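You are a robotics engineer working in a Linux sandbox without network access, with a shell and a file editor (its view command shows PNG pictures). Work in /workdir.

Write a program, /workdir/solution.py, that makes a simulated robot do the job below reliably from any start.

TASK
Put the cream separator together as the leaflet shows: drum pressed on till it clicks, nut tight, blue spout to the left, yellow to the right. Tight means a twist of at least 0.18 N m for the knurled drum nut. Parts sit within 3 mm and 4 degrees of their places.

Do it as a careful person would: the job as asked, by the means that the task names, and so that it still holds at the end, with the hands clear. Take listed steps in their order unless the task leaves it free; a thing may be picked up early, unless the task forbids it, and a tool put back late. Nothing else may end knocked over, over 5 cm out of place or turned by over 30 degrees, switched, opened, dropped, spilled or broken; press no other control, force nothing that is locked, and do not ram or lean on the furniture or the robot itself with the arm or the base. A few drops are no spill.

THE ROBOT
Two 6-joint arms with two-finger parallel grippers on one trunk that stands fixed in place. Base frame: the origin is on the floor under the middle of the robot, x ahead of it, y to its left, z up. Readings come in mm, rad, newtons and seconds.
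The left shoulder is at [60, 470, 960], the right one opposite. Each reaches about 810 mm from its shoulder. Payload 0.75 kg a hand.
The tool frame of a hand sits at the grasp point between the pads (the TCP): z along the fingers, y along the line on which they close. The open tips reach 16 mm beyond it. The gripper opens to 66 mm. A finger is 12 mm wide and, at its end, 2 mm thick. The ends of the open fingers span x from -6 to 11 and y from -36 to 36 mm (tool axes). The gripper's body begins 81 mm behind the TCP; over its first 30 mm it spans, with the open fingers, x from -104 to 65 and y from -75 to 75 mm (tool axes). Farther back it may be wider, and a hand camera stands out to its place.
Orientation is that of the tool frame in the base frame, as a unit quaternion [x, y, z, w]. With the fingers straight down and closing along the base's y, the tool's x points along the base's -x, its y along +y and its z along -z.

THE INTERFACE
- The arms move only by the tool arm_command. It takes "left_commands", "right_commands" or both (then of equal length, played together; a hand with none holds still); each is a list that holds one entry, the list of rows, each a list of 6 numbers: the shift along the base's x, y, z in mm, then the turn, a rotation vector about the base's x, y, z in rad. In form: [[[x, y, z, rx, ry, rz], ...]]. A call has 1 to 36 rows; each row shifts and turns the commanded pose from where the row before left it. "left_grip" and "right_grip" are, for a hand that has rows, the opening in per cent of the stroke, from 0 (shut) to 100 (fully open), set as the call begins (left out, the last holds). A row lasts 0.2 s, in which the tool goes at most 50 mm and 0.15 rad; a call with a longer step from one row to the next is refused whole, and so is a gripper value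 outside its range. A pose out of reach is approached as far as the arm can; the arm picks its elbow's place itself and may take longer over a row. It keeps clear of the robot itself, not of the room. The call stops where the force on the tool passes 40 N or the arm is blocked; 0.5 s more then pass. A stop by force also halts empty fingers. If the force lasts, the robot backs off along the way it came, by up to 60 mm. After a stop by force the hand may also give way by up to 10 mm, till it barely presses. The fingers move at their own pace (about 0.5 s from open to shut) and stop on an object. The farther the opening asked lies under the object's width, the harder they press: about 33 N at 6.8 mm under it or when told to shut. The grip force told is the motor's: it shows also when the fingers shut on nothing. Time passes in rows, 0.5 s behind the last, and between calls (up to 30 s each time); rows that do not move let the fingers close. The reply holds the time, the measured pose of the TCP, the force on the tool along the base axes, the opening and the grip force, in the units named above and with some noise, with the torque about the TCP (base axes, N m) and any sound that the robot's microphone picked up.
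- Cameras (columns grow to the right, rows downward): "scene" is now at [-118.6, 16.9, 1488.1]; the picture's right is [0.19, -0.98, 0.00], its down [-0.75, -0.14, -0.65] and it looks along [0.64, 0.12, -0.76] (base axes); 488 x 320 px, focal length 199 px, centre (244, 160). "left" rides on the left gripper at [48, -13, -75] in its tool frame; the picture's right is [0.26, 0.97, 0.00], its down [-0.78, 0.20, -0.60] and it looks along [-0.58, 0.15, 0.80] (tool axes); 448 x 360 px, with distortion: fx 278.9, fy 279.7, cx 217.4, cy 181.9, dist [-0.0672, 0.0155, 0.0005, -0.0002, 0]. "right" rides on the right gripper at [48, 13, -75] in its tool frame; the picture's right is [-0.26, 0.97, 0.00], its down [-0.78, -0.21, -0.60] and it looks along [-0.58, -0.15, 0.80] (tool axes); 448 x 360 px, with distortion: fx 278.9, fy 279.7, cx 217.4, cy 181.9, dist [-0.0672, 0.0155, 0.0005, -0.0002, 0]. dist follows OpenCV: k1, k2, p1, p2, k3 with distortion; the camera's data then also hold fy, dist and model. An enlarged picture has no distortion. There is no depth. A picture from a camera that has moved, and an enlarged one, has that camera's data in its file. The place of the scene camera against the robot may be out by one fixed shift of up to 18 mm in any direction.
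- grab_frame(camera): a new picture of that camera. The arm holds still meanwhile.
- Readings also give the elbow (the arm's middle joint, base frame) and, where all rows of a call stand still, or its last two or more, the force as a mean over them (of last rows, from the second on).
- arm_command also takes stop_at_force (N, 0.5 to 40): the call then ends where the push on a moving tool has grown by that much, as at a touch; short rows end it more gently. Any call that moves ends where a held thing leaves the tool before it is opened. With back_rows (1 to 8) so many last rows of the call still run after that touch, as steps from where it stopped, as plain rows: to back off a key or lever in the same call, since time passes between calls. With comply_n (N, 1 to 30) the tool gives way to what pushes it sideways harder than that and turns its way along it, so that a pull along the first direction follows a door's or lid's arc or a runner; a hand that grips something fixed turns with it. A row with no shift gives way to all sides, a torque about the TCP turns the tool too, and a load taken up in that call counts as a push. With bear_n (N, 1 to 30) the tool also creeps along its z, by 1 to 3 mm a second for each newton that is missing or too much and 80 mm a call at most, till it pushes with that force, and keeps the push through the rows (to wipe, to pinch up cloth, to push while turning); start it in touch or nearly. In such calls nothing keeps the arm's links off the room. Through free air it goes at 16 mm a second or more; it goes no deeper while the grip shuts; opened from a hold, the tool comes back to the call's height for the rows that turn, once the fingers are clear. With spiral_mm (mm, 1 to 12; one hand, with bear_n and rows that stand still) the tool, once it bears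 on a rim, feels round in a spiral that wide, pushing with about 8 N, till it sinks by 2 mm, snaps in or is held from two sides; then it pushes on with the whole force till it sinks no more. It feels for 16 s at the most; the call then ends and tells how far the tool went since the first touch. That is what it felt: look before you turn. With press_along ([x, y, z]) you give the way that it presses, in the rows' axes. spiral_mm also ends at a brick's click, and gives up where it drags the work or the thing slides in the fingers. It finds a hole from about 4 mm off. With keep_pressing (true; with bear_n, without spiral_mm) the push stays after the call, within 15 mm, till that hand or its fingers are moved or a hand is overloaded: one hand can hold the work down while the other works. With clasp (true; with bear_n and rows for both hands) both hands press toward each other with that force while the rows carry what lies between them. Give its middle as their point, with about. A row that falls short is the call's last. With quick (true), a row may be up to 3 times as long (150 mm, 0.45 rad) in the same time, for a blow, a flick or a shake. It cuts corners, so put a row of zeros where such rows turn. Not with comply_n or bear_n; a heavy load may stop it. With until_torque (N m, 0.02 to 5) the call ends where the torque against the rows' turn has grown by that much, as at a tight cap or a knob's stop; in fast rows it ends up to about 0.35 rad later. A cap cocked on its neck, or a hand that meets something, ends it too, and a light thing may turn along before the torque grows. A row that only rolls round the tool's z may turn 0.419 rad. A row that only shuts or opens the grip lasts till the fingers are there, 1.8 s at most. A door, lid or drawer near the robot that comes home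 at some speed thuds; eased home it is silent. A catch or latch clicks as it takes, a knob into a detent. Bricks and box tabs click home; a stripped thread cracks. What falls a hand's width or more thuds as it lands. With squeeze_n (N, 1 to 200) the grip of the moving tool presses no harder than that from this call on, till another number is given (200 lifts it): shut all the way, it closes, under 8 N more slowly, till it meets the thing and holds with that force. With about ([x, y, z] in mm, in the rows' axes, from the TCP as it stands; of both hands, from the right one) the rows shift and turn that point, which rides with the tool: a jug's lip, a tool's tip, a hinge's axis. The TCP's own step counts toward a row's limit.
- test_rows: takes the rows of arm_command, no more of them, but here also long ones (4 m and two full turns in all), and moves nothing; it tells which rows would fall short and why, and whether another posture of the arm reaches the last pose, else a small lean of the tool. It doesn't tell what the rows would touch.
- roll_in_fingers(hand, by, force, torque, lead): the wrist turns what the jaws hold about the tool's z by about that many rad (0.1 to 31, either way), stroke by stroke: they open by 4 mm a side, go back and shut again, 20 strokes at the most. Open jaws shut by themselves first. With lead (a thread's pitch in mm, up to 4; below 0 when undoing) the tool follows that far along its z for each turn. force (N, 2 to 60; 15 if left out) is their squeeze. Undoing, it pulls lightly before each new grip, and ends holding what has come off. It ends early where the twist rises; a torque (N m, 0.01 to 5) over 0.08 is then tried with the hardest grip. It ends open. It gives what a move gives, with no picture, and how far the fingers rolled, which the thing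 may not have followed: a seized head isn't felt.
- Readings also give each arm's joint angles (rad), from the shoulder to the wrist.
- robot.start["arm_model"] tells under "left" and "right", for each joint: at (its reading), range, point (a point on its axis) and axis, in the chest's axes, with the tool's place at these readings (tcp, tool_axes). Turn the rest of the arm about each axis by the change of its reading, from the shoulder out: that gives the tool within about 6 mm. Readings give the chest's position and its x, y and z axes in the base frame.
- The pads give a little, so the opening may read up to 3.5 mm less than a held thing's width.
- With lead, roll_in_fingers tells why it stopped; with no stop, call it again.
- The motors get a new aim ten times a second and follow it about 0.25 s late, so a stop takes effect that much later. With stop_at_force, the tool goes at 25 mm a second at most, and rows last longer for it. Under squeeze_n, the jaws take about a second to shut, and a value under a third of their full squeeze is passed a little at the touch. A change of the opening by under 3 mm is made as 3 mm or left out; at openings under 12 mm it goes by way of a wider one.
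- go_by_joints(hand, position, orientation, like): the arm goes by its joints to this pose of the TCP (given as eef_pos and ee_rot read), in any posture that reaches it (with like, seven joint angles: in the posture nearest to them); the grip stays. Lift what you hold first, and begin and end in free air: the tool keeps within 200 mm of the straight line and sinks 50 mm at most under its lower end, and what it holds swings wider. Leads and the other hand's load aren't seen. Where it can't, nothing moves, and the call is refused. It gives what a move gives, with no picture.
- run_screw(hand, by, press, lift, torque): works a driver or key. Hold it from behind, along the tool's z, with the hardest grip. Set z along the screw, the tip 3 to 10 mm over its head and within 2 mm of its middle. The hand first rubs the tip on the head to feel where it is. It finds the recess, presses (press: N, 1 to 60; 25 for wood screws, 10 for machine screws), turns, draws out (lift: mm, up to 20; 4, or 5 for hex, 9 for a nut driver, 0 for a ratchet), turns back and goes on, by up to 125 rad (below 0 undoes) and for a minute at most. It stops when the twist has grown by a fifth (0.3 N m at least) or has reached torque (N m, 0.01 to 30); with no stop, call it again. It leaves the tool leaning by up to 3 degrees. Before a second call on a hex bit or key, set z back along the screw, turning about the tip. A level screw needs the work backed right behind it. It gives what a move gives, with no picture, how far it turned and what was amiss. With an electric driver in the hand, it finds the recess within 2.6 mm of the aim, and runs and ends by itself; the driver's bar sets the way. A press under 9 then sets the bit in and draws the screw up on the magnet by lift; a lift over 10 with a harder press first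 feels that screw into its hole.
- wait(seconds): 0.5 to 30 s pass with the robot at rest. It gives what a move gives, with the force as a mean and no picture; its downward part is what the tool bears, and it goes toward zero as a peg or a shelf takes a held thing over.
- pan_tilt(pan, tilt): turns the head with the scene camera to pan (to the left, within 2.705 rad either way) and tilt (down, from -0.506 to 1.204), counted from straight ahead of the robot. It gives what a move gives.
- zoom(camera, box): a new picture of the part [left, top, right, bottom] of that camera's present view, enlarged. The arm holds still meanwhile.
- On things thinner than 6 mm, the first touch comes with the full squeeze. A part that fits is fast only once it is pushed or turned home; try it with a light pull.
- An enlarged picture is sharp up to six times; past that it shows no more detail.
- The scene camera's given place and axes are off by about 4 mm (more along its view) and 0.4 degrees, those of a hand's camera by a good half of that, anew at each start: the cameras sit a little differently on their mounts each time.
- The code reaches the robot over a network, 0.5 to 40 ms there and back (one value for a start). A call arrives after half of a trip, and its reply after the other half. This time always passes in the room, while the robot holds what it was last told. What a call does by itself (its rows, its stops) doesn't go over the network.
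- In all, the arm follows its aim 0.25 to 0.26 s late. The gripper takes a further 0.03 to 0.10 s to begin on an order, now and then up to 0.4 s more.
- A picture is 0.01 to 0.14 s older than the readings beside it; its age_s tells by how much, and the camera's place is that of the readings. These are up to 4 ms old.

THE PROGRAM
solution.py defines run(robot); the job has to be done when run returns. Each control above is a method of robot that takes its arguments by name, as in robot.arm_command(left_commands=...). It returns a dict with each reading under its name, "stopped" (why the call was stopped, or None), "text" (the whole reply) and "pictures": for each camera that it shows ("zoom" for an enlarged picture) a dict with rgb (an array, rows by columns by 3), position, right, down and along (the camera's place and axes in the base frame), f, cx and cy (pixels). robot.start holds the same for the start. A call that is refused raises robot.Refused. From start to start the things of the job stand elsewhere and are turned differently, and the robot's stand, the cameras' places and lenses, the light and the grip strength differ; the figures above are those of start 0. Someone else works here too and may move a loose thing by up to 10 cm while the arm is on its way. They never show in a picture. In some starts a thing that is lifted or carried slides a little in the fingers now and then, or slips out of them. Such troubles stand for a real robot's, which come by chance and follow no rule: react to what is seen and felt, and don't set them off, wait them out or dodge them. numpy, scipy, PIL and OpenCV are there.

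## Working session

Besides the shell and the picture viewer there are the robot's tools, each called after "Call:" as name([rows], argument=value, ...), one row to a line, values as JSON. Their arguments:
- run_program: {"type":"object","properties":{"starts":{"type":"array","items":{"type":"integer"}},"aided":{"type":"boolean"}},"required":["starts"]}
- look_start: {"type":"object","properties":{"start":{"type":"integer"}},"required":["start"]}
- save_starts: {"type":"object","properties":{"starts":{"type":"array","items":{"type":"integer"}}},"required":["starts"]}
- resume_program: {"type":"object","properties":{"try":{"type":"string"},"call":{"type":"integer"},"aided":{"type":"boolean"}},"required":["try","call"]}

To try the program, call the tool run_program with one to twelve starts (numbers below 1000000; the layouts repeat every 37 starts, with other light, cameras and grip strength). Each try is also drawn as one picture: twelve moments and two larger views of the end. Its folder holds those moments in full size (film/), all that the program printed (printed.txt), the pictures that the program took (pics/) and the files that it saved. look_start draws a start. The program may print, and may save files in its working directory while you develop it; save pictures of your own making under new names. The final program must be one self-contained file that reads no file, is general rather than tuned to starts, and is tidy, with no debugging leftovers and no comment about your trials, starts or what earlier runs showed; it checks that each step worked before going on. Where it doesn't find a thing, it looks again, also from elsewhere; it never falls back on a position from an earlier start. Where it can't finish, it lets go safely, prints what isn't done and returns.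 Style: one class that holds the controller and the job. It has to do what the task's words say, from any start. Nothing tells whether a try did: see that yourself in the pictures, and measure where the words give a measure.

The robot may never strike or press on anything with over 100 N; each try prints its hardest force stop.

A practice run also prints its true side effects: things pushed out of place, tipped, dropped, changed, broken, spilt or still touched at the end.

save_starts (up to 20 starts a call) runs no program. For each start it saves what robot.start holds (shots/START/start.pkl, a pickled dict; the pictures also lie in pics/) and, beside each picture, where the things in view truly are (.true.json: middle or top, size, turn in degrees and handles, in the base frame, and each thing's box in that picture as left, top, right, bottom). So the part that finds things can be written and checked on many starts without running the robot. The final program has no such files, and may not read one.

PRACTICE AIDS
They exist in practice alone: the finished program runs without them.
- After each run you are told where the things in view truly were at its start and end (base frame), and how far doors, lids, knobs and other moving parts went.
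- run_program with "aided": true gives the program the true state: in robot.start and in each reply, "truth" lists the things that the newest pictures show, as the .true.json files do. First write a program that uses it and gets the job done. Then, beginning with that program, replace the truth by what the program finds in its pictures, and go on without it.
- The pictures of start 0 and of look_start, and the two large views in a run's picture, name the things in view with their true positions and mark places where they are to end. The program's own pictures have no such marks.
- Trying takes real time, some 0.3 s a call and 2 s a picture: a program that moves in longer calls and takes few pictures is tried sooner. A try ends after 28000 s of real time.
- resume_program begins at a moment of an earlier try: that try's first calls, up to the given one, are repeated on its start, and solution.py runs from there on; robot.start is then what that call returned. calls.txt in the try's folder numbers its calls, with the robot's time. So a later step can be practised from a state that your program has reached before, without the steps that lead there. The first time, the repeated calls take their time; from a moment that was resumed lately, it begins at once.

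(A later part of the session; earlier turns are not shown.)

```bash
cd /workdir; ls; wc -l src/*.py; cat src/a_head.py src/b_shapes.py
```

```text
__pycache__
build.py
bundle.pkl
collect.py
dev.py
ed.py
fit0.py
fit1.py
fr4.py
jl.py
kin.py
lg.sh
lib0.py
mont.py
mosaic.py
off.py
old
pics
runs
sep.py
sf.py
shapes0.py
shots
solution.py
src
start0
t1.py
t2.py
t3.py
t4.py
t5.py
t6.py
t6b.py
t7.py
t8.py
tab2.py
tq.py
trk.py
v
  134 src/a_head.py
  166 src/b_shapes.py
  101 src/c_pictures.py
   85 src/d_consts.py
  102 src/e_state.py
  110 src/f_fit.py
  137 src/g_find.py
  145 src/h_motion.py
  111 src/i_plan.py
  157 src/j_look.py
  118 src/k_job.py
 1366 total
"""Puts the cream separator together, guided by the head camera and both hand cameras.

Lengths are in mm, angles in rad, poses are 4 x 4 matrices. One filter holds everything that is
uncertain (camera errors, arm errors, the poses of the parts) and is fed by matching the outlines
of the parts' shapes against the edges in the pictures.
"""
import functools
import itertools
from types import SimpleNamespace as Record

import cv2
import numpy as np
from numpy.linalg import inv, norm
from scipy.spatial import ConvexHull, cKDTree
from scipy.spatial.transform import Rotation

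PI = np.pi
UP = np.array([0.0, 0.0, 1.0])


# ---------------------------------------------------------------- poses

def frame(shift=(0, 0, 0), turn=(0, 0, 0)):
    pose = np.eye(4)
    pose[:3, :3] = cv2.Rodrigues(np.array(turn, float))[0]
    pose[:3, 3] = shift
    return pose


def twist(step):
    return frame(step[:3], step[3:])


def untwist(pose):
    return np.r_[pose[:3, 3], Rotation.from_matrix(pose[:3, :3]).as_rotvec()]


def about(axis, angle):
    """Turns about a coordinate axis, for one angle or an array of them."""
    i, j = (axis + 1) % 3, (axis + 2) % 3
    pose = np.zeros(np.shape(angle) + (4, 4))
    pose[..., axis, axis] = pose[..., 3, 3] = 1
    pose[..., i, i] = pose[..., j, j] = np.cos(angle)
    pose[..., j, i] = np.sin(angle)
    pose[..., i, j] = -np.sin(angle)
    return pose


def moved(pose, points):
    return points @ pose[:3, :3].T + pose[:3, 3]


def raised(pose, height):
    return frame(height * UP) @ pose


def unit(vectors):
    return vectors / (norm(vectors, axis=-1, keepdims=True) + 1e-12)


def lean(pose):
    return np.arccos(np.clip(pose[2, 2], -1, 1))


def tool_pointing(heading, tilt):
    """The tool turned to a heading and tilted outward from straight down, closing level."""
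    return about(2, heading) @ about(1, PI - tilt)


# ---------------------------------------------------------------- the arms

SHOULDERS = {"left": (60, 470, 960), "right": (60, -470, 960)}
OTHER = {"left": "right", "right": "left"}
SIDE = {"left": 1, "right": -1}
UPPER_ARM, FOREARM, WRIST_TO_TCP, ELBOW_BEND = 305.9, 300.0, 199.7, 0.1964
FLANGE = frame((WRIST_TO_TCP, 0, 0), (0, PI / 2, 0))
JOINT_AXES = (2, 1, 1, 0, 1, 2)
JOINT_LOW = np.array([-2.0, -1.5, 0.53, -2.6, 0.22, -2.7])
JOINT_HIGH = np.array([2.0, 1.15, 2.8, 2.6, 2.1, 2.7])
JOINT_GIVE = np.array([2.8, 2.8, 2.8, 12, 10, 10]) / 1000      # rad per N m
JOINT_PLAY = np.array([4.3, 4, 7, 2.5, 2, 4.5]) / 1000         # rad that friction holds back
STROKE = 66.0
TRUNK_FRONT, TRUNK_TOP = 190.0, 850.0


def link_frames(q):
    """The frames of the six links in the shoulder's axes; the last is the tool's."""
    waist = about(2, q[0])
    upper = waist @ about(1, q[1] + ELBOW_BEND - PI / 2)
    fore = upper @ frame((UPPER_ARM, 0, 0), (0, q[2] - ELBOW_BEND, 0))
    roll = fore @ frame((FOREARM, 0, 0), (q[3], 0, 0))
    pitch = roll @ about(1, q[4])
    return [waist, upper, fore, roll, pitch, pitch @ about(0, q[5]) @ FLANGE]


def joint_angles(tool):
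    """Joint angles for tool poses in the shoulder's axes; out of reach gives a straight elbow."""
    wrist = tool[..., :3, 3] - WRIST_TO_TCP * tool[..., :3, 2]
    span = norm(wrist, axis=-1)
    rise = np.arcsin(wrist[..., 2] / span)
    waist = np.arctan2(wrist[..., 1], wrist[..., 0])
    inner, outer = (np.arccos(np.clip((a * a + span ** 2 - b * b) / (2 * a * span), -1, 1))
                    for a, b in ((UPPER_ARM, FOREARM), (FOREARM, UPPER_ARM)))
    rest = about(1, rise - outer) @ about(2, -waist) @ tool @ inv(FLANGE)
    return np.stack([waist, PI / 2 - ELBOW_BEND - rise - inner, inner + outer + ELBOW_BEND,
                     np.arctan2(rest[..., 1, 0], -rest[..., 2, 0]),
                     np.arccos(np.clip(rest[..., 0, 0], -1, 1)),
                     np.arctan2(rest[..., 0, 1], rest[..., 0, 2])], -1)


def joint_torques(links, point, force, first=6):
    """What a force (N) at a point does to the first so many joints, in N m."""
    axes = np.array([link[:3, k] for link, k in zip(links, JOINT_AXES)])
    arms = point - np.array([link[:3, 3] for link in links])
    return (np.cross(arms, force) * axes).sum(1) * (np.arange(6) < first) / 1000


def weight_torques(links):
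    masses = ((0.8, 1, (153, 0, 0)), (0.9, 2, (180, 0, 0)), (0.7, 5, (-8, 0, -115)))
    return sum(joint_torques(links, moved(links[k], np.array(centre)), -9.81 * mass * UP, k + 1)
               for mass, k, centre in masses)


def within_range(q, slack=0.0):
    return ((q > JOINT_LOW - slack) & (q < JOINT_HIGH + slack)).all(-1)


def strain(q):
    """How awkward postures are; infinite beyond the joints' ranges."""
    cost = ((np.maximum(0, 0.95 - q[..., 2]) / 0.3) ** 2 + (np.maximum(0, 0.6 - q[..., 4]) / 0.3) ** 2
            + 0.5 * q[..., 3] ** 2 + 0.15 * q[..., 5] ** 2)
    return np.where(within_range(q), cost, np.inf)


# ---------------------------------------------------------------- shapes

def thinned(points, step):
    """About one point for each cube of the given size, in shuffled order."""
    kept = np.unique(np.round(points / step).astype(int), axis=0, return_index=True)[1]
    return points[np.random.default_rng(0).permutation(kept)]


def lathe(profile, place=np.eye(4)):
    """A body of revolution from (radius, height, whether the crease there shows as an edge)."""
    profile = np.array(profile, float)
    corners, rings = profile[:, :2], []
    for a, b in zip(corners, corners[1:]):
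        for r, z in np.linspace(a, b, int(norm(b - a) / 1.5) + 2):
            angles = np.linspace(0, 2 * PI, int(r * 4.2) + 2)
            rings.append(np.c_[r * np.cos(angles), r * np.sin(angles), np.full(len(angles), z)])
    middle = (corners[:, 1].min() + corners[:, 1].max()) / 2
    return Record(profile=corners, creases=np.flatnonzero(profile[:, 2]), planes=None, place=place,
                  skin=moved(place, np.vstack(rings)), centre=middle * UP,
                  size=norm(corners - (0, middle), axis=1).max())


def block(*sections, step=1.5):
    """The convex body around rectangles, each (z, x from, x to, y from, y to)."""
    corners = np.array([(x, y, s[0]) for s in sections for x in s[1:3] for y in s[3:5]], float)
    hull, skin = ConvexHull(corners), []
    for triangle in corners[hull.simplices]:
        n = int(norm(triangle - triangle[[1, 2, 0]], axis=1).max() / step) + 1
        i, j = np.triu_indices(n + 1)
        skin.append(np.c_[i, j - i, n - j] / n @ triangle)
    centre = corners.mean(0)
    return Record(corners=corners, planes=np.unique(hull.equations.round(5), axis=0), place=np.eye(4),
                  skin=np.vstack([thinned(np.vstack(skin), step), corners]), centre=centre,
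                  size=norm(corners - centre, axis=1).max())


def box(x, y, z, step=1.5):
    return block((z[0], *x, *y), (z[1], *x, *y), step=step)


def tube(length):
    return lathe([(0, 0, 0), (9.3, 0, 0), (9.3, length, 1), (0, length, 0)],
                 frame((0, -60.5, 18), (PI / 2 + 6.7 / length, 0, 0)))


def tray(hole, length):
    """A spout: a ring-shaped tray with a tube."""
    return [lathe([(hole, 6.5, 0), (54.5, 0, 0), (54.5, 6.3, 0), (60, 6.3, 1), (60, 32.1, 1), (57.1, 32.1, 1),
                   (57.1, 9.5, 0), (hole + 3.3, 9.5, 0), (hole + 3.3, 22.2, 1), (hole, 22.2, 1), (hole, 6.5, 1)]),
            tube(length)]


TABLE, BOARD_THICKNESS = 750.0, 8.0
BOARD_HALF = np.array([165.0, 400.0])
SHAPES = {
    "board": [box((-165, 165), (-400, 400), (-0.1, 0), 10)],
    "leaflet": [box((0, 2), (-211, 211), (0, 300), 3)],
    "holder": [lathe([(6.6, 0, 0), (18.5, 0, 1), (18.5, 20, 1), (6.6, 20, 1), (6.6, 0, 0)])],
    "motor": [lathe([(0, 0, 0), (72.6, 0, 0), (76.2, 8, 1), (76, 20.7, 0), (68.7, 70.8, 0), (65, 95, 0),
                     (60, 100.2, 1), (60, 118.1, 1), (57.3, 118.1, 1), (57.3, 100.2, 0), (11.6, 100.2, 0),
                     (11.6, 106.5, 1), (5, 106.5, 0), (5, 123, 0), (3.8, 124.5, 1), (0, 124.5, 0)])],
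    "drum": [lathe([(0, 0, 0), (28.8, 0, 1), (28.8, 12, 1), (25, 12, 0), (11.2, 34, 1), (7, 34, 0),
                    (7, 56, 1), (5.1, 56, 0), (5.1, 69, 1), (0, 69, 0)])],
    "cone": [lathe([(24, 0, 0), (25.9, 0, 1), (13.8, 20, 0), (10.7, 20, 0), (10.7, 34, 1), (7.5, 34, 1),
                    (7.5, 18, 0), (24, 0, 0)])],
    "cover": [lathe([(27, 0, 0), (29.1, 0, 1), (29.1, 7.6, 1), (17.6, 28.2, 1), (17.6, 43, 0), (16.6, 44.1, 1),
                     (7.5, 44.1, 1), (7.5, 28, 0), (27, 0, 0)])],
    "nut": [lathe([(6.3, 0, 0), (14.4, 0, 1), (14.4, 10.9, 0), (13.7, 12, 1), (6.3, 12, 1), (6.3, 0, 0)])],
    "blue spout": tray(31.7, 79.5),
    "yellow spout": tray(21.8, 64.8),
    "chamber": [lathe([(0, 0, 0), (54.5, 0, 0), (54.5, 6.5, 0), (60.1, 6.5, 1), (60.1, 42.3, 1), (57.2, 42.3, 1),
                       (57.2, 11, 0), (26.5, 11, 0), (26.5, 24.2, 1), (23.4, 24.2, 1), (23.4, 11, 0), (0, 11, 0)])],
    "float": [lathe([(0, 0, 0), (21.6, 0, 1), (21.6, 16.5, 1), (19.7, 18.5, 1), (4, 18.5, 0), (4, 23.5, 1),
                     (0, 23.5, 0)])],
    "bowl": [lathe([(0, 0, 0), (54, 0, 1), (54, 6.3, 0), (57.5, 6.3, 0), (91.9, 42.3, 1), (91.9, 83.5, 1),
                    (88.1, 83.5, 1), (88.1, 43, 1), (57, 9.5, 1), (11, 9.5, 0), (11, 28, 1), (7.3, 28, 1),
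                    (7.3, 9.5, 0), (0, 9.5, 0)])],
    "stopper": [lathe([(0, 0, 0), (5.6, 0, 1), (5.6, 16.5, 0), (10, 16.5, 1), (10, 19.5, 1), (4.6, 19.5, 0),
                       (4.6, 88, 0), (0, 88, 0)]), box((-21.3, 21.3), (-5.4, 5.4), (88.3, 103.4))],
}

SKINS = {name: np.vstack([body.skin for body in bodies]) for name, bodies in SHAPES.items()}
SPARSE = {name: thinned(skin, 5) for name, skin in SKINS.items()}
DENSE = {name: thinned(skin, 2.5) for name, skin in SKINS.items()}
ROUND = [name for name, bodies in SHAPES.items() if len(bodies) == 1 and bodies[0].planes is None]

# The hand in tool axes. A finger's pad lies at y = 0.
FINGER = block((16, -1, 8, 0, 2), (0, -6, 11, 0, 8), (-20, -15, 16, 0, 17), (-50, -35, 26, 0, 27),
               (-78, -30, 32, 0, 29), step=4)
PAD = block((16, -1, 8, 0, 0.1), (0, -6, 11, 0, 0.1), (-5, -8, 12, 0, 0.1), step=1).skin
PALM = [block((-100, -20, 15, -76, 76), (-76, -20, 15, -76, 76), step=6),
        box((-38, 33), (-35, 35), (-100, -76), 6), box((-40, 18), (-28, 28), (-140, -100), 6),
        box((-112, -40), (-25, 25), (-140, -93), 6), box((-35, 35), (-35, 35), (-215, -140), 8)]
CAMERA_CASE = {"left": box((33, 65), (-24, -3), (-93, -73), 5), "right": box((33, 65), (3, 24), (-93, -73), 5)}
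CAMERA_MOUNT = {"left": ((48, -13, -75), (-0.58, 0.15, 0.8)), "right": ((48, 13, -75), (-0.58, -0.15, 0.8))}
ARM_LINK = box((-40, 320), (-40, 40), (-40, 40), 12)


def touches(hand, tool, opening, points):
    """Whether a hand comes too close to any of the points."""
    local = moved(inv(tool), points)
    beside = np.c_[local[:, 0], abs(local[:, 1]) - opening / 2, local[:, 2]]
    tests = [(FINGER, beside, 2.0)] + [(body, local, 5.0) for body in PALM + [CAMERA_CASE[hand]]]
    return any((body.planes[:, :3] @ spots.T + body.planes[:, 3:]).max(0).min() < margin
               for body, spots, margin in tests)


def outline(body, eye, step):
    """Points on a body's creases and silhouette seen from eye, with tangents and surface normals."""
    if body.planes is not None:
        parts = [np.zeros((0, 9))]
        for a, b in itertools.combinations(body.corners, 2):
            outward = np.sign((a + b) / 2 - body.centre) * (a == b)
            if np.count_nonzero(outward) == 2 and np.count_nonzero(outward * (eye - a) > 0) == 1:
                n = int(np.clip(norm(b - a) / step, 1, 120))
                points = a + np.outer((np.arange(n) + 0.5) / n, b - a)
                parts.append(np.c_[points, np.tile(np.r_[unit(b - a), unit(outward)], (n, 1))])
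        return np.split(np.vstack(parts), 3, axis=1)
    corners = body.profile
    along = unit(np.diff(corners, axis=0))
    outward = along[:, ::-1] * (1, -1)
    at_corner = unit(np.r_[outward[:1], outward] + np.r_[outward, outward[-1:]])
    bearing, rows = np.arctan2(eye[1], eye[0]), [np.zeros((0, 8))]
    for i in body.creases:
        n = int(np.clip(2 * PI * corners[i, 0] / step, 8, 100))
        rows.append(np.c_[bearing + (np.arange(n) + 0.5) * 2 * PI / n,
                          np.tile([*corners[i], 0, 0, *at_corner[i], 1], (n, 1))])
    for a, b, direction, normal in zip(corners, corners[1:], along, outward):
        if b[1] - a[1] > 2:
            grazing = (a[0] + direction[0] / direction[1] * (eye[2] - a[1])) / (norm(eye[:2]) + 1e-6)
            if abs(grazing) < 0.98:
                n = int(np.clip(norm(b - a) / step, 1, 25))
                places = a + np.outer((np.arange(n) + 0.5) / n, b - a)
                rows += [np.c_[np.full(n, bearing + side * np.arccos(grazing)), places,
                               np.tile([*direction, *normal, 0], (n, 1))] for side in (1, -1)]
    rows = np.vstack(rows)
    c, s = np.cos(rows[:, 0]), np.sin(rows[:, 0])
    points, tangents, normals = (np.c_[rows[:, k] * c, rows[:, k] * s, rows[:, k + 1]] for k in (1, 3, 5))
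    return points, tangents + rows[:, 7:] * np.c_[-s, c, 0 * c], normals


def hides(body, points, eye, margin):
    """Which points a body hides from the eye; all in the body's axes."""
    rays = eye - points
    share = np.clip(((body.centre - points) * rays).sum(1) / (rays ** 2).sum(1), 0, 1)
    near = norm(points + share[:, None] * rays - body.centre, axis=1) < body.size + margin
    if not near.any():
        return near
    p, d = points[near], rays[near]
    if body.planes is not None:
        rate = d @ body.planes[:, :3].T + 1e-9
        t = (margin - p @ body.planes[:, :3].T - body.planes[:, 3]) / rate
        near[near] = np.where(rate < 0, t, 0).max(1).clip(0) < np.where(rate > 0, t, 1).min(1).clip(None, 1)
        return near
    (r0, z0), (dr, dz) = body.profile[:-1].T, np.diff(body.profile, axis=0).T
    dz = np.where(abs(dz) < 1e-3, 1e-3, dz)
    radius, growth = r0 + dr / dz * (p[:, 2:] - z0), dr / dz * d[:, 2:]
    a = (d[:, :2] ** 2).sum(1)[:, None] - growth ** 2 + 1e-12
    b = (p[:, :2] * d[:, :2]).sum(1)[:, None] - radius * growth
    square = b * b - a * ((p[:, :2] ** 2).sum(1)[:, None] - radius ** 2)
    t = (np.multiply.outer((1, -1), np.sqrt(abs(square))) - b) / a
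    part = (p[:, 2:] + t * d[:, 2:] - z0) / dz
    near[near] = ((square > 0) & (t > 0) & (t < 1) & (part >= 0) & (part <= 1)).any((0, 2))
    return near
```

```bash
cd /workdir; cat src/c_pictures.py src/d_consts.py src/e_state.py
```

```text
# ---------------------------------------------------------------- pictures

def picture(camera, shot):
    """A camera's picture with its lens data and a field that holds the direction of its edges."""
    given = frame(shot["position"], Rotation.from_matrix(
        np.c_[shot["right"], shot["down"], shot["along"]]).as_rotvec())
    rgb = np.ascontiguousarray(shot["rgb"][..., :3])
    tones = np.sqrt(rgb.astype(np.float32) / 255 + 0.02)
    tones = cv2.GaussianBlur(2 * tones - tones.mean(2, keepdims=True), (0, 0), 0.8)
    smooth = cv2.GaussianBlur(tones, (0, 0), 0.6)
    slope = (cv2.Sobel(smooth, -1, 1, 0) + 1j * cv2.Sobel(smooth, -1, 0, 1)) / 8
    field = (slope ** 2).sum(2)
    power, across = abs(field), np.angle(field) / 2
    rows, columns = np.indices(power.shape, np.float32)
    noise = np.sqrt(np.median(power[power > 0])) if power.any() else 1.0
    for side in (1, -1):
        field *= power >= cv2.remap(power, columns + side * np.cos(across), rows + side * np.sin(across),
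                                    cv2.INTER_LINEAR)
    return Record(camera=camera, given=given, rgb=rgb, tones=tones, noise=noise, blurred={},
                  field=(field / (power + (4 * noise) ** 2)).astype(np.complex64),
                  size=np.array(power.shape[::-1]), bend=shot.get("dist", (0, 0))[:2],
                  focal=np.array([shot["f"], shot.get("fy", shot["f"])]),
                  centre=np.array([shot["cx"], shot["cy"]]) - 0.5)


def project(pic, points):
    flat = points[..., :2] / np.maximum(points[..., 2:], 1)
    square = np.minimum((flat ** 2).sum(-1, keepdims=True), 2)
    return flat * (1 + pic.bend[0] * square + pic.bend[1] * square ** 2) * pic.focal + pic.centre


def in_picture(pic, points):
    pixels = project(pic, points)
    return (points[:, 2] > 25) & ((pixels > 3) & (pixels < pic.size - 4)).all(1)


def trace(pic, camera, points, tangents):
    """Pixels of outline points, the outline's normals there, and the pixels' rate per mm of shift."""
    local = moved(inv(camera), points)
    pixels = project(pic, local)
    rates = np.stack([project(pic, local + 0.01 * axis) - pixels for axis in camera[:3, :3]], -1) / 0.01
    along = unit((rates @ tangents[..., None])[..., 0])
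    return pixels, along[:, ::-1] * (1, -1), rates


def agreement(pic, pixels, normals, blur):
    """How well edges run along outlines, summed over their points; pixels is points x 2 x trials."""
    if blur not in pic.blurred:
        pairs = pic.field.view(np.float32).reshape(pic.field.shape + (2,))
        field = (cv2.GaussianBlur(pairs, (0, 0), blur) * np.float32(2.5 * blur)).view(np.complex64)[..., 0]
        field[[0, -1]] = field[:, [0, -1]] = 0
        pic.blurred[blur] = (field / np.maximum(abs(field), 1)).ravel()
    columns, rows = ((pixels[:, k] + 0.5).astype(np.int32).clip(0, pic.size[k] - 1) for k in (0, 1))
    wanted = ((normals[:, 0] - 1j * normals[:, 1]) ** 2).astype(np.complex64)
    return (wanted @ pic.blurred[blur][rows * pic.size[0] + columns]).real


def nearest_edges(pic, pixels, normals, reach):
    """The distance along each normal to the likeliest edge, and how clear that edge is."""
    offsets = np.arange(-int(reach) - 2, int(reach) + 2.01, 0.5)
    line = pixels[:, None] + offsets[:, None] * normals[:, None]
    aside = 1.5 * normals[:, None, ::-1] * (1, -1)
    before, middle, after = (cv2.remap(pic.tones, (line + k * aside).astype(np.float32), None, cv2.INTER_LINEAR,
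                                       borderMode=cv2.BORDER_REPLICATE) for k in (-1, 0, 1))
    profile = (before + middle + after) / 3
    slope = norm(profile[:, 2:] - profile[:, :-2], axis=2)
    left, peak, right, offsets = slope[:, :-2], slope[:, 1:-1], slope[:, 2:], offsets[2:-2]
    crosswise = norm(after - before, axis=2)[:, 2:-2] / 3
    clear = peak / (peak + 4 * pic.noise) * (
        (peak >= left) & (peak > right) & (peak > 2.5 * pic.noise) & (peak > 2 * crosswise))
    best = np.arange(len(pixels)), (clear * np.exp(-(offsets / reach) ** 2)).argmax(1)
    shift = 0.25 * (left[best] - right[best]) / (left[best] - 2 * peak[best] + right[best] - 1e-9)
    return offsets[best[1]] + shift.clip(-0.25, 0.25), clear[best]


def unhidden(points, eye, obstacles):
    seen = np.ones(len(points), bool)
    for body, to_body, margin in obstacles:
        if seen.any():
            seen[seen] = ~hides(body, moved(to_body, points[seen]), moved(to_body, eye), margin)
    return seen


def as_obstacles(bodies, pose):
    return [(body, inv(pose @ body.place), 0.0) for body in bodies]


def visible_outline(pic, camera, bodies, pose, obstacles, spacing=5):
    """The outline points of a part that a camera sees, and their tangents, in the part's axes."""
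    eye, found = moved(inv(pose), camera[:3, 3]), []
    for body in bodies:
        step = spacing * norm(eye - moved(body.place, body.centre)) / pic.focal[0]
        points, tangents, normals = outline(body, moved(inv(body.place), eye), step)
        found.append(np.c_[moved(body.place, points), tangents @ body.place[:3, :3].T,
                           moved(body.place, points + 0.4 * normals)])
    found = np.vstack(found)
    found = found[in_picture(pic, moved(inv(camera) @ pose, found[:, :3]))]
    found = found[unhidden(moved(pose, found[:, 6:]), camera[:3, 3], obstacles)]
    return found[:, :3], found[:, 3:6]


# ---------------------------------------------------------------- the job

# The parts in the leaflet's order, each with the height of its foot over the motor's when it is on.
SEATS = {"drum": 106.5, "cone": 122.0, "cover": 118.0, "nut": 162.0, "blue spout": 112.0, "yellow spout": 138.0,
         "chamber": 164.0, "float": 175.0, "bowl": 200.0, "stopper": 213.5}
HEADINGS = {"blue spout": PI, "yellow spout": 0.0, "stopper": PI / 2}
# How far over its seat a part first meets a close fit.
GATES = {"drum": 18, "cone": 24, "cover": 16, "nut": 3, "blue spout": 14, "yellow spout": 7, "chamber": 7,
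         "float": 11, "bowl": 6, "stopper": 14}
# Where round parts are held: distance of the place from the axis, its width, the opening for it,
# the height of the fingers' lowest point and of the place's top, and what speaks against it.
HOLDS = {"drum": [(0, 13.8, 34, 37, 55.7, 0)], "cone": [(0, 21.6, 40, 22.5, 34, 0)],
         "cover": [(0, 34.6, 53, 30.5, 43, 0)], "nut": [(0, 28.8, 46, 2.5, 11, 0)],
         "blue spout": [(58.5, 3, 22, 15, 32, 0)],
         "yellow spout": [(0, 50.2, 65, 13, 22.2, 0), (58.5, 3, 24, 15, 32, 0.5)],
         "chamber": [(58.6, 3, 26, 22, 42.3, 0)],
         "float": [(0, 43.2, 55, 8.5, 16.5, 0), (0, 8, 22, 20.6, 23.5, 6)], "bowl": [(90, 3.8, 30, 57, 83.5, 0)]}
DROPS = {"float": 6.5}                  # how far over its seat a part is let go, to fall into it
THREAD = 10.7                           # how far the nut is screwed down
SQUEEZES = {"cone": 10}                 # N, for parts that give in a hard grip
WIDE = ("blue spout", "yellow spout", "chamber", "bowl")
LYING = [about(0, 1.63), about(0, 1.41) @ about(2, PI / 2)]      # the stopper, its handle flat or on end
TURNS = about(2, np.radians(np.arange(0, 360, 10)))
PARKED = {hand: np.array([0.25 * side, -0.55, 1.95, 0, 1.6, 0]) for hand, side in SIDE.items()}
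MAP_CORNER, MAP_CELL, MAP_SHAPE = np.array([0.0, -900.0]), 2.0, (520, 900)

SCENE_ERROR = (12, 12, 12, 0.008, 0.008, 0.008)
ARM_ERRORS = {"joints": (0.025, 0.025, 0.025, 0.06, 0.06, 0.06), "base": (15, 15, 12, 0.01, 0.01, 0.01),
              "mount": (2.5, 2.5, 2.5, 0.004, 0.004, 0.004), "slack": (0.6, 0.6, 0.6, 0.003, 0.003, 0.003)}
# Log colours against the board's: brightness, red over blue, green over both.
COLOURS = {"motor": (0.34, -0.44, -0.05), "drum": (-0.35, -0.44, -0.08), "cone": (-0.54, -0.65, 0.35),
           "cover": (-0.28, -0.3, -0.04), "nut": (-0.3, 0.4, 0.13), "blue spout": (-0.41, -1.06, -0.11),
           "yellow spout": (-0.32, 0.46, 0.27), "chamber": (0.19, -0.46, -0.04), "float": (0.5, -0.56, -0.08),
           "bowl": (-0.22, -0.48, -0.05), "stopper": (-1.1, -0.5, -0.08), "leaflet": (0.3, -0.5, -0.06)}
MATCHED, WELL_MATCHED = 0.4, 0.55       # share of an outline that lies on edges
# How far a part may have shifted and turned unseen: at rest, and in the hand (tool axes).
RESTING = (0.5, 0.5, 0.2, 0.004, 0.004, 0.004)
NUDGED = (6.0, 6.0, 2.0, 0.03, 0.03, 0.08)
RELEASED = (1.0, 1.0, 2.0, 0.02, 0.02, 0.0)
GRIPPED = (2.0, 0.4, 2.0, 0.015, 0.04, 0.015)
HELD = (0.3, 0.1, 0.3, 0.003, 0.01, 0.003)
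SLIPPED = (4.0, 0.5, 4.0, 0.04, 0.15, 0.04)
CREPT = (0.3, 0.3, 0.0, 0.0, 0.0, 0.0)  # the motor, on the board


class Stuck(Exception):
    """The job can't go on."""


def round_grips(name):
    for radius, width, opening, floor, top, cost in HOLDS[name]:
        for tilt in np.radians(np.arange(0, 70 if radius else 115, 7.5)):
            pad = moved(tool_pointing(0, tilt), PAD)
            reach = pad[pad[:, 2] < pad[:, 2].min() + top - floor, 0]
            middle = (reach.min() + reach.max()) / 2 if radius else reach.mean()
            for side in {radius, -radius}:
                tool = frame((-middle, side, floor - pad[:, 2].min())) @ tool_pointing(0, tilt)
                yield Record(tools=TURNS @ tool, width=width, opening=opening, wall=radius, slew=0.0,
                             cost=cost + 1.5 * tilt ** 2)


def stopper_grips():
    """Across the handle, along it, or by the stem. From a slewed hand the stopper turns into the grip."""
    places = [(96, 11, 38, 0, slew, 2.5 * abs(slew) / 15) for slew in range(-45, 46, 15)]
    places += [(96, 43, 63, 90 + turn, 0, 0.5 + abs(turn) / 6) for turn in (0, -14, 14, -25, 25)]
    places += [(height, 9, 26, turn, 0, 3) for height in (70, 52, 34) for turn in range(0, 180, 15)]
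    for (height, width, opening, turn, slew, cost), depth in itertools.product(places, (8, 3.5)):
        for tilt in np.radians(np.arange(0, 100, 7.5) if height > 90 else np.arange(45, 136, 7.5)):
            tool = frame((0, 0, height)) @ tool_pointing(0, tilt) @ frame((-3.5, 0, depth - 16))
            yield Record(tools=about(2, np.radians([turn, turn + 180])) @ tool, width=width, opening=opening, wall=0,
                         slew=np.radians(slew), cost=cost + 0.5 * tilt ** 2 + (depth < 8))


@functools.lru_cache(maxsize=None)
def grips_of(name):
    """The ways to hold a part: kinds of grip, each as tool poses in the part's axes at several turns."""
    return [kind for kind in (stopper_grips() if name == "stopper" else round_grips(name))
            if kind.wall or not touches("left", kind.tools[0], kind.width + 6, DENSE[name])]


def map_cells(points):
    cells = ((points[:, :2] - MAP_CORNER) / MAP_CELL).astype(int).clip(0, np.subtract(MAP_SHAPE, 1))
    return cells[:, 0], cells[:, 1]


class Assembler:
    """The controller and the job."""

    def __init__(self, robot):
        self.robot = robot
        self.random = np.random.default_rng(0)
        keys = ["scene", *itertools.product(SIDE, ARM_ERRORS), *SHAPES]
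        self.slot = {key: slice(6 * i, 6 * i + 6) for i, key in enumerate(keys)}
        self.state = np.zeros(6 * len(keys))
        self.cov = np.diag(np.r_[SCENE_ERROR, np.tile(np.ravel(list(ARM_ERRORS.values())), 2),
                                 np.zeros(6 * len(SHAPES))] ** 2)
        self.anchor = {}        # part -> (frame that its error counts in, its pose in that frame)
        self.held = {}          # part -> hand
        self.seated = []        # parts that ride with the motor
        self.read(robot.start)
        self.looked_from = dict(self.q)
        self.plain = {}         # camera -> (a plain picture, the camera's place on what carries it)
        for hand in SIDE:
            pic = picture(hand, robot.start["pictures"][hand])
            self.plain[hand] = pic, inv(self.reading[hand]) @ pic.given
        self.aim = {hand: self.command_for(hand, self.q[hand]) for hand in SIDE}
        self.trim = {hand: np.zeros(6) for hand in SIDE}
        self.opening = {hand: self.now[hand + "_gripper_width"] for hand in SIDE}

    # ------------------------------------------------------------ what is believed

    def read(self, reply):
        self.now = reply
        self.reading = {hand: frame(reply[hand + "_eef_pos"],
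                                    Rotation.from_quat(reply[hand + "_ee_rot"]).as_rotvec()) for hand in SIDE}
        self.q = {hand: joint_angles(inv(frame(SHOULDERS[hand])) @ self.reading[hand]) for hand in SIDE}

    def error(self, key, state=None):
        return (self.state if state is None else state)[self.slot[key]]

    def links(self, hand, q=None, state=None):
        """The true poses of an arm's links at the given joint readings."""
        base = frame(SHOULDERS[hand]) @ twist(self.error((hand, "base"), state))
        links = [base @ link for link in link_frames(
            (self.q[hand] if q is None else q) + self.error((hand, "joints"), state))]
        return links[:5] + [links[5] @ twist(self.error((hand, "slack"), state))]

    def tool(self, hand, state=None):
        return self.links(hand, state=state)[5]

    def solve(self, hand, tools):
        """The joint readings at which the tool truly has the given poses."""
        base = frame(SHOULDERS[hand]) @ twist(self.error((hand, "base")))
        q = joint_angles(inv(base) @ tools @ inv(twist(self.error((hand, "slack")))))
        q[..., 2] = np.where(q[..., 2] < ELBOW_BEND + 0.1, 0, q[..., 2])
        return q - self.error((hand, "joints"))

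    def camera(self, pic, state=None):
        if pic.camera == "scene":
            return pic.given @ twist(self.error("scene", state))
        return (self.tool(pic.camera, state) @ inv(self.reading[pic.camera]) @ pic.given
                @ twist(self.error((pic.camera, "mount"), state)))

    def pose(self, name, state=None):
        pivot, rest = self.anchor[name]
        carrier = (self.tool(self.held[name], state) if name in self.held
                   else self.pose("motor", state) if name in self.seated else np.eye(4))
        return carrier @ pivot @ twist(self.error(name, state)) @ rest

    def assume(self, name, pose, spread, hand=None):
        """Begins a new belief about a part: resting, or riding with a hand (spread in tool axes)."""
        self.forget(name)
        if hand:
            self.held[name] = hand
            self.anchor[name] = np.eye(4), inv(self.tool(hand)) @ pose
        else:
            pivot = frame(moved(pose, SHAPES[name][0].centre))
            self.anchor[name] = pivot, inv(pivot) @ pose
        self.cov[self.slot[name], self.slot[name]] = np.diag(np.square(spread))

    def count_as_seated(self, name):
        self.assume(name, inv(self.pose("motor")) @ self.pose(name), RESTING)
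        self.seated.append(name)

    def forget(self, name):
        self.seated = [other for other in self.seated if other != name]
        self.held.pop(name, None)
        self.anchor.pop(name, None)
        self.state[self.slot[name]] = self.cov[self.slot[name]] = self.cov[:, self.slot[name]] = 0

    def arm_bodies(self, hand, q=None, width=None):
        """The bodies of an arm with their poses, the two fingers first."""
        links = self.links(hand, q)
        half = (self.now[hand + "_gripper_width"] if width is None else width) / 2
        fingers = [(FINGER, links[5] @ np.diag([1, side, 1, 1]) @ frame((0, half, 0))) for side in (1, -1)]
        return (fingers + [(body, links[5]) for body in PALM + [CAMERA_CASE[hand]]]
                + [(ARM_LINK, links[1]), (ARM_LINK, links[2])])

    def obstacles(self, pic, state=None):
        """Everything that may hide something from a picture's camera."""
        found = [entry for name in self.anchor for entry in as_obstacles(SHAPES[name], self.pose(name, state))]
        for hand in SIDE:
            shift = np.eye(4) if state is None else self.tool(hand, state) @ inv(self.tool(hand))
            bodies = self.arm_bodies(hand)[:2 if hand == pic.camera else None]
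            found += [(body, inv(shift @ pose), 2.5 if body is FINGER else 5.0) for body, pose in bodies]
        return found
```

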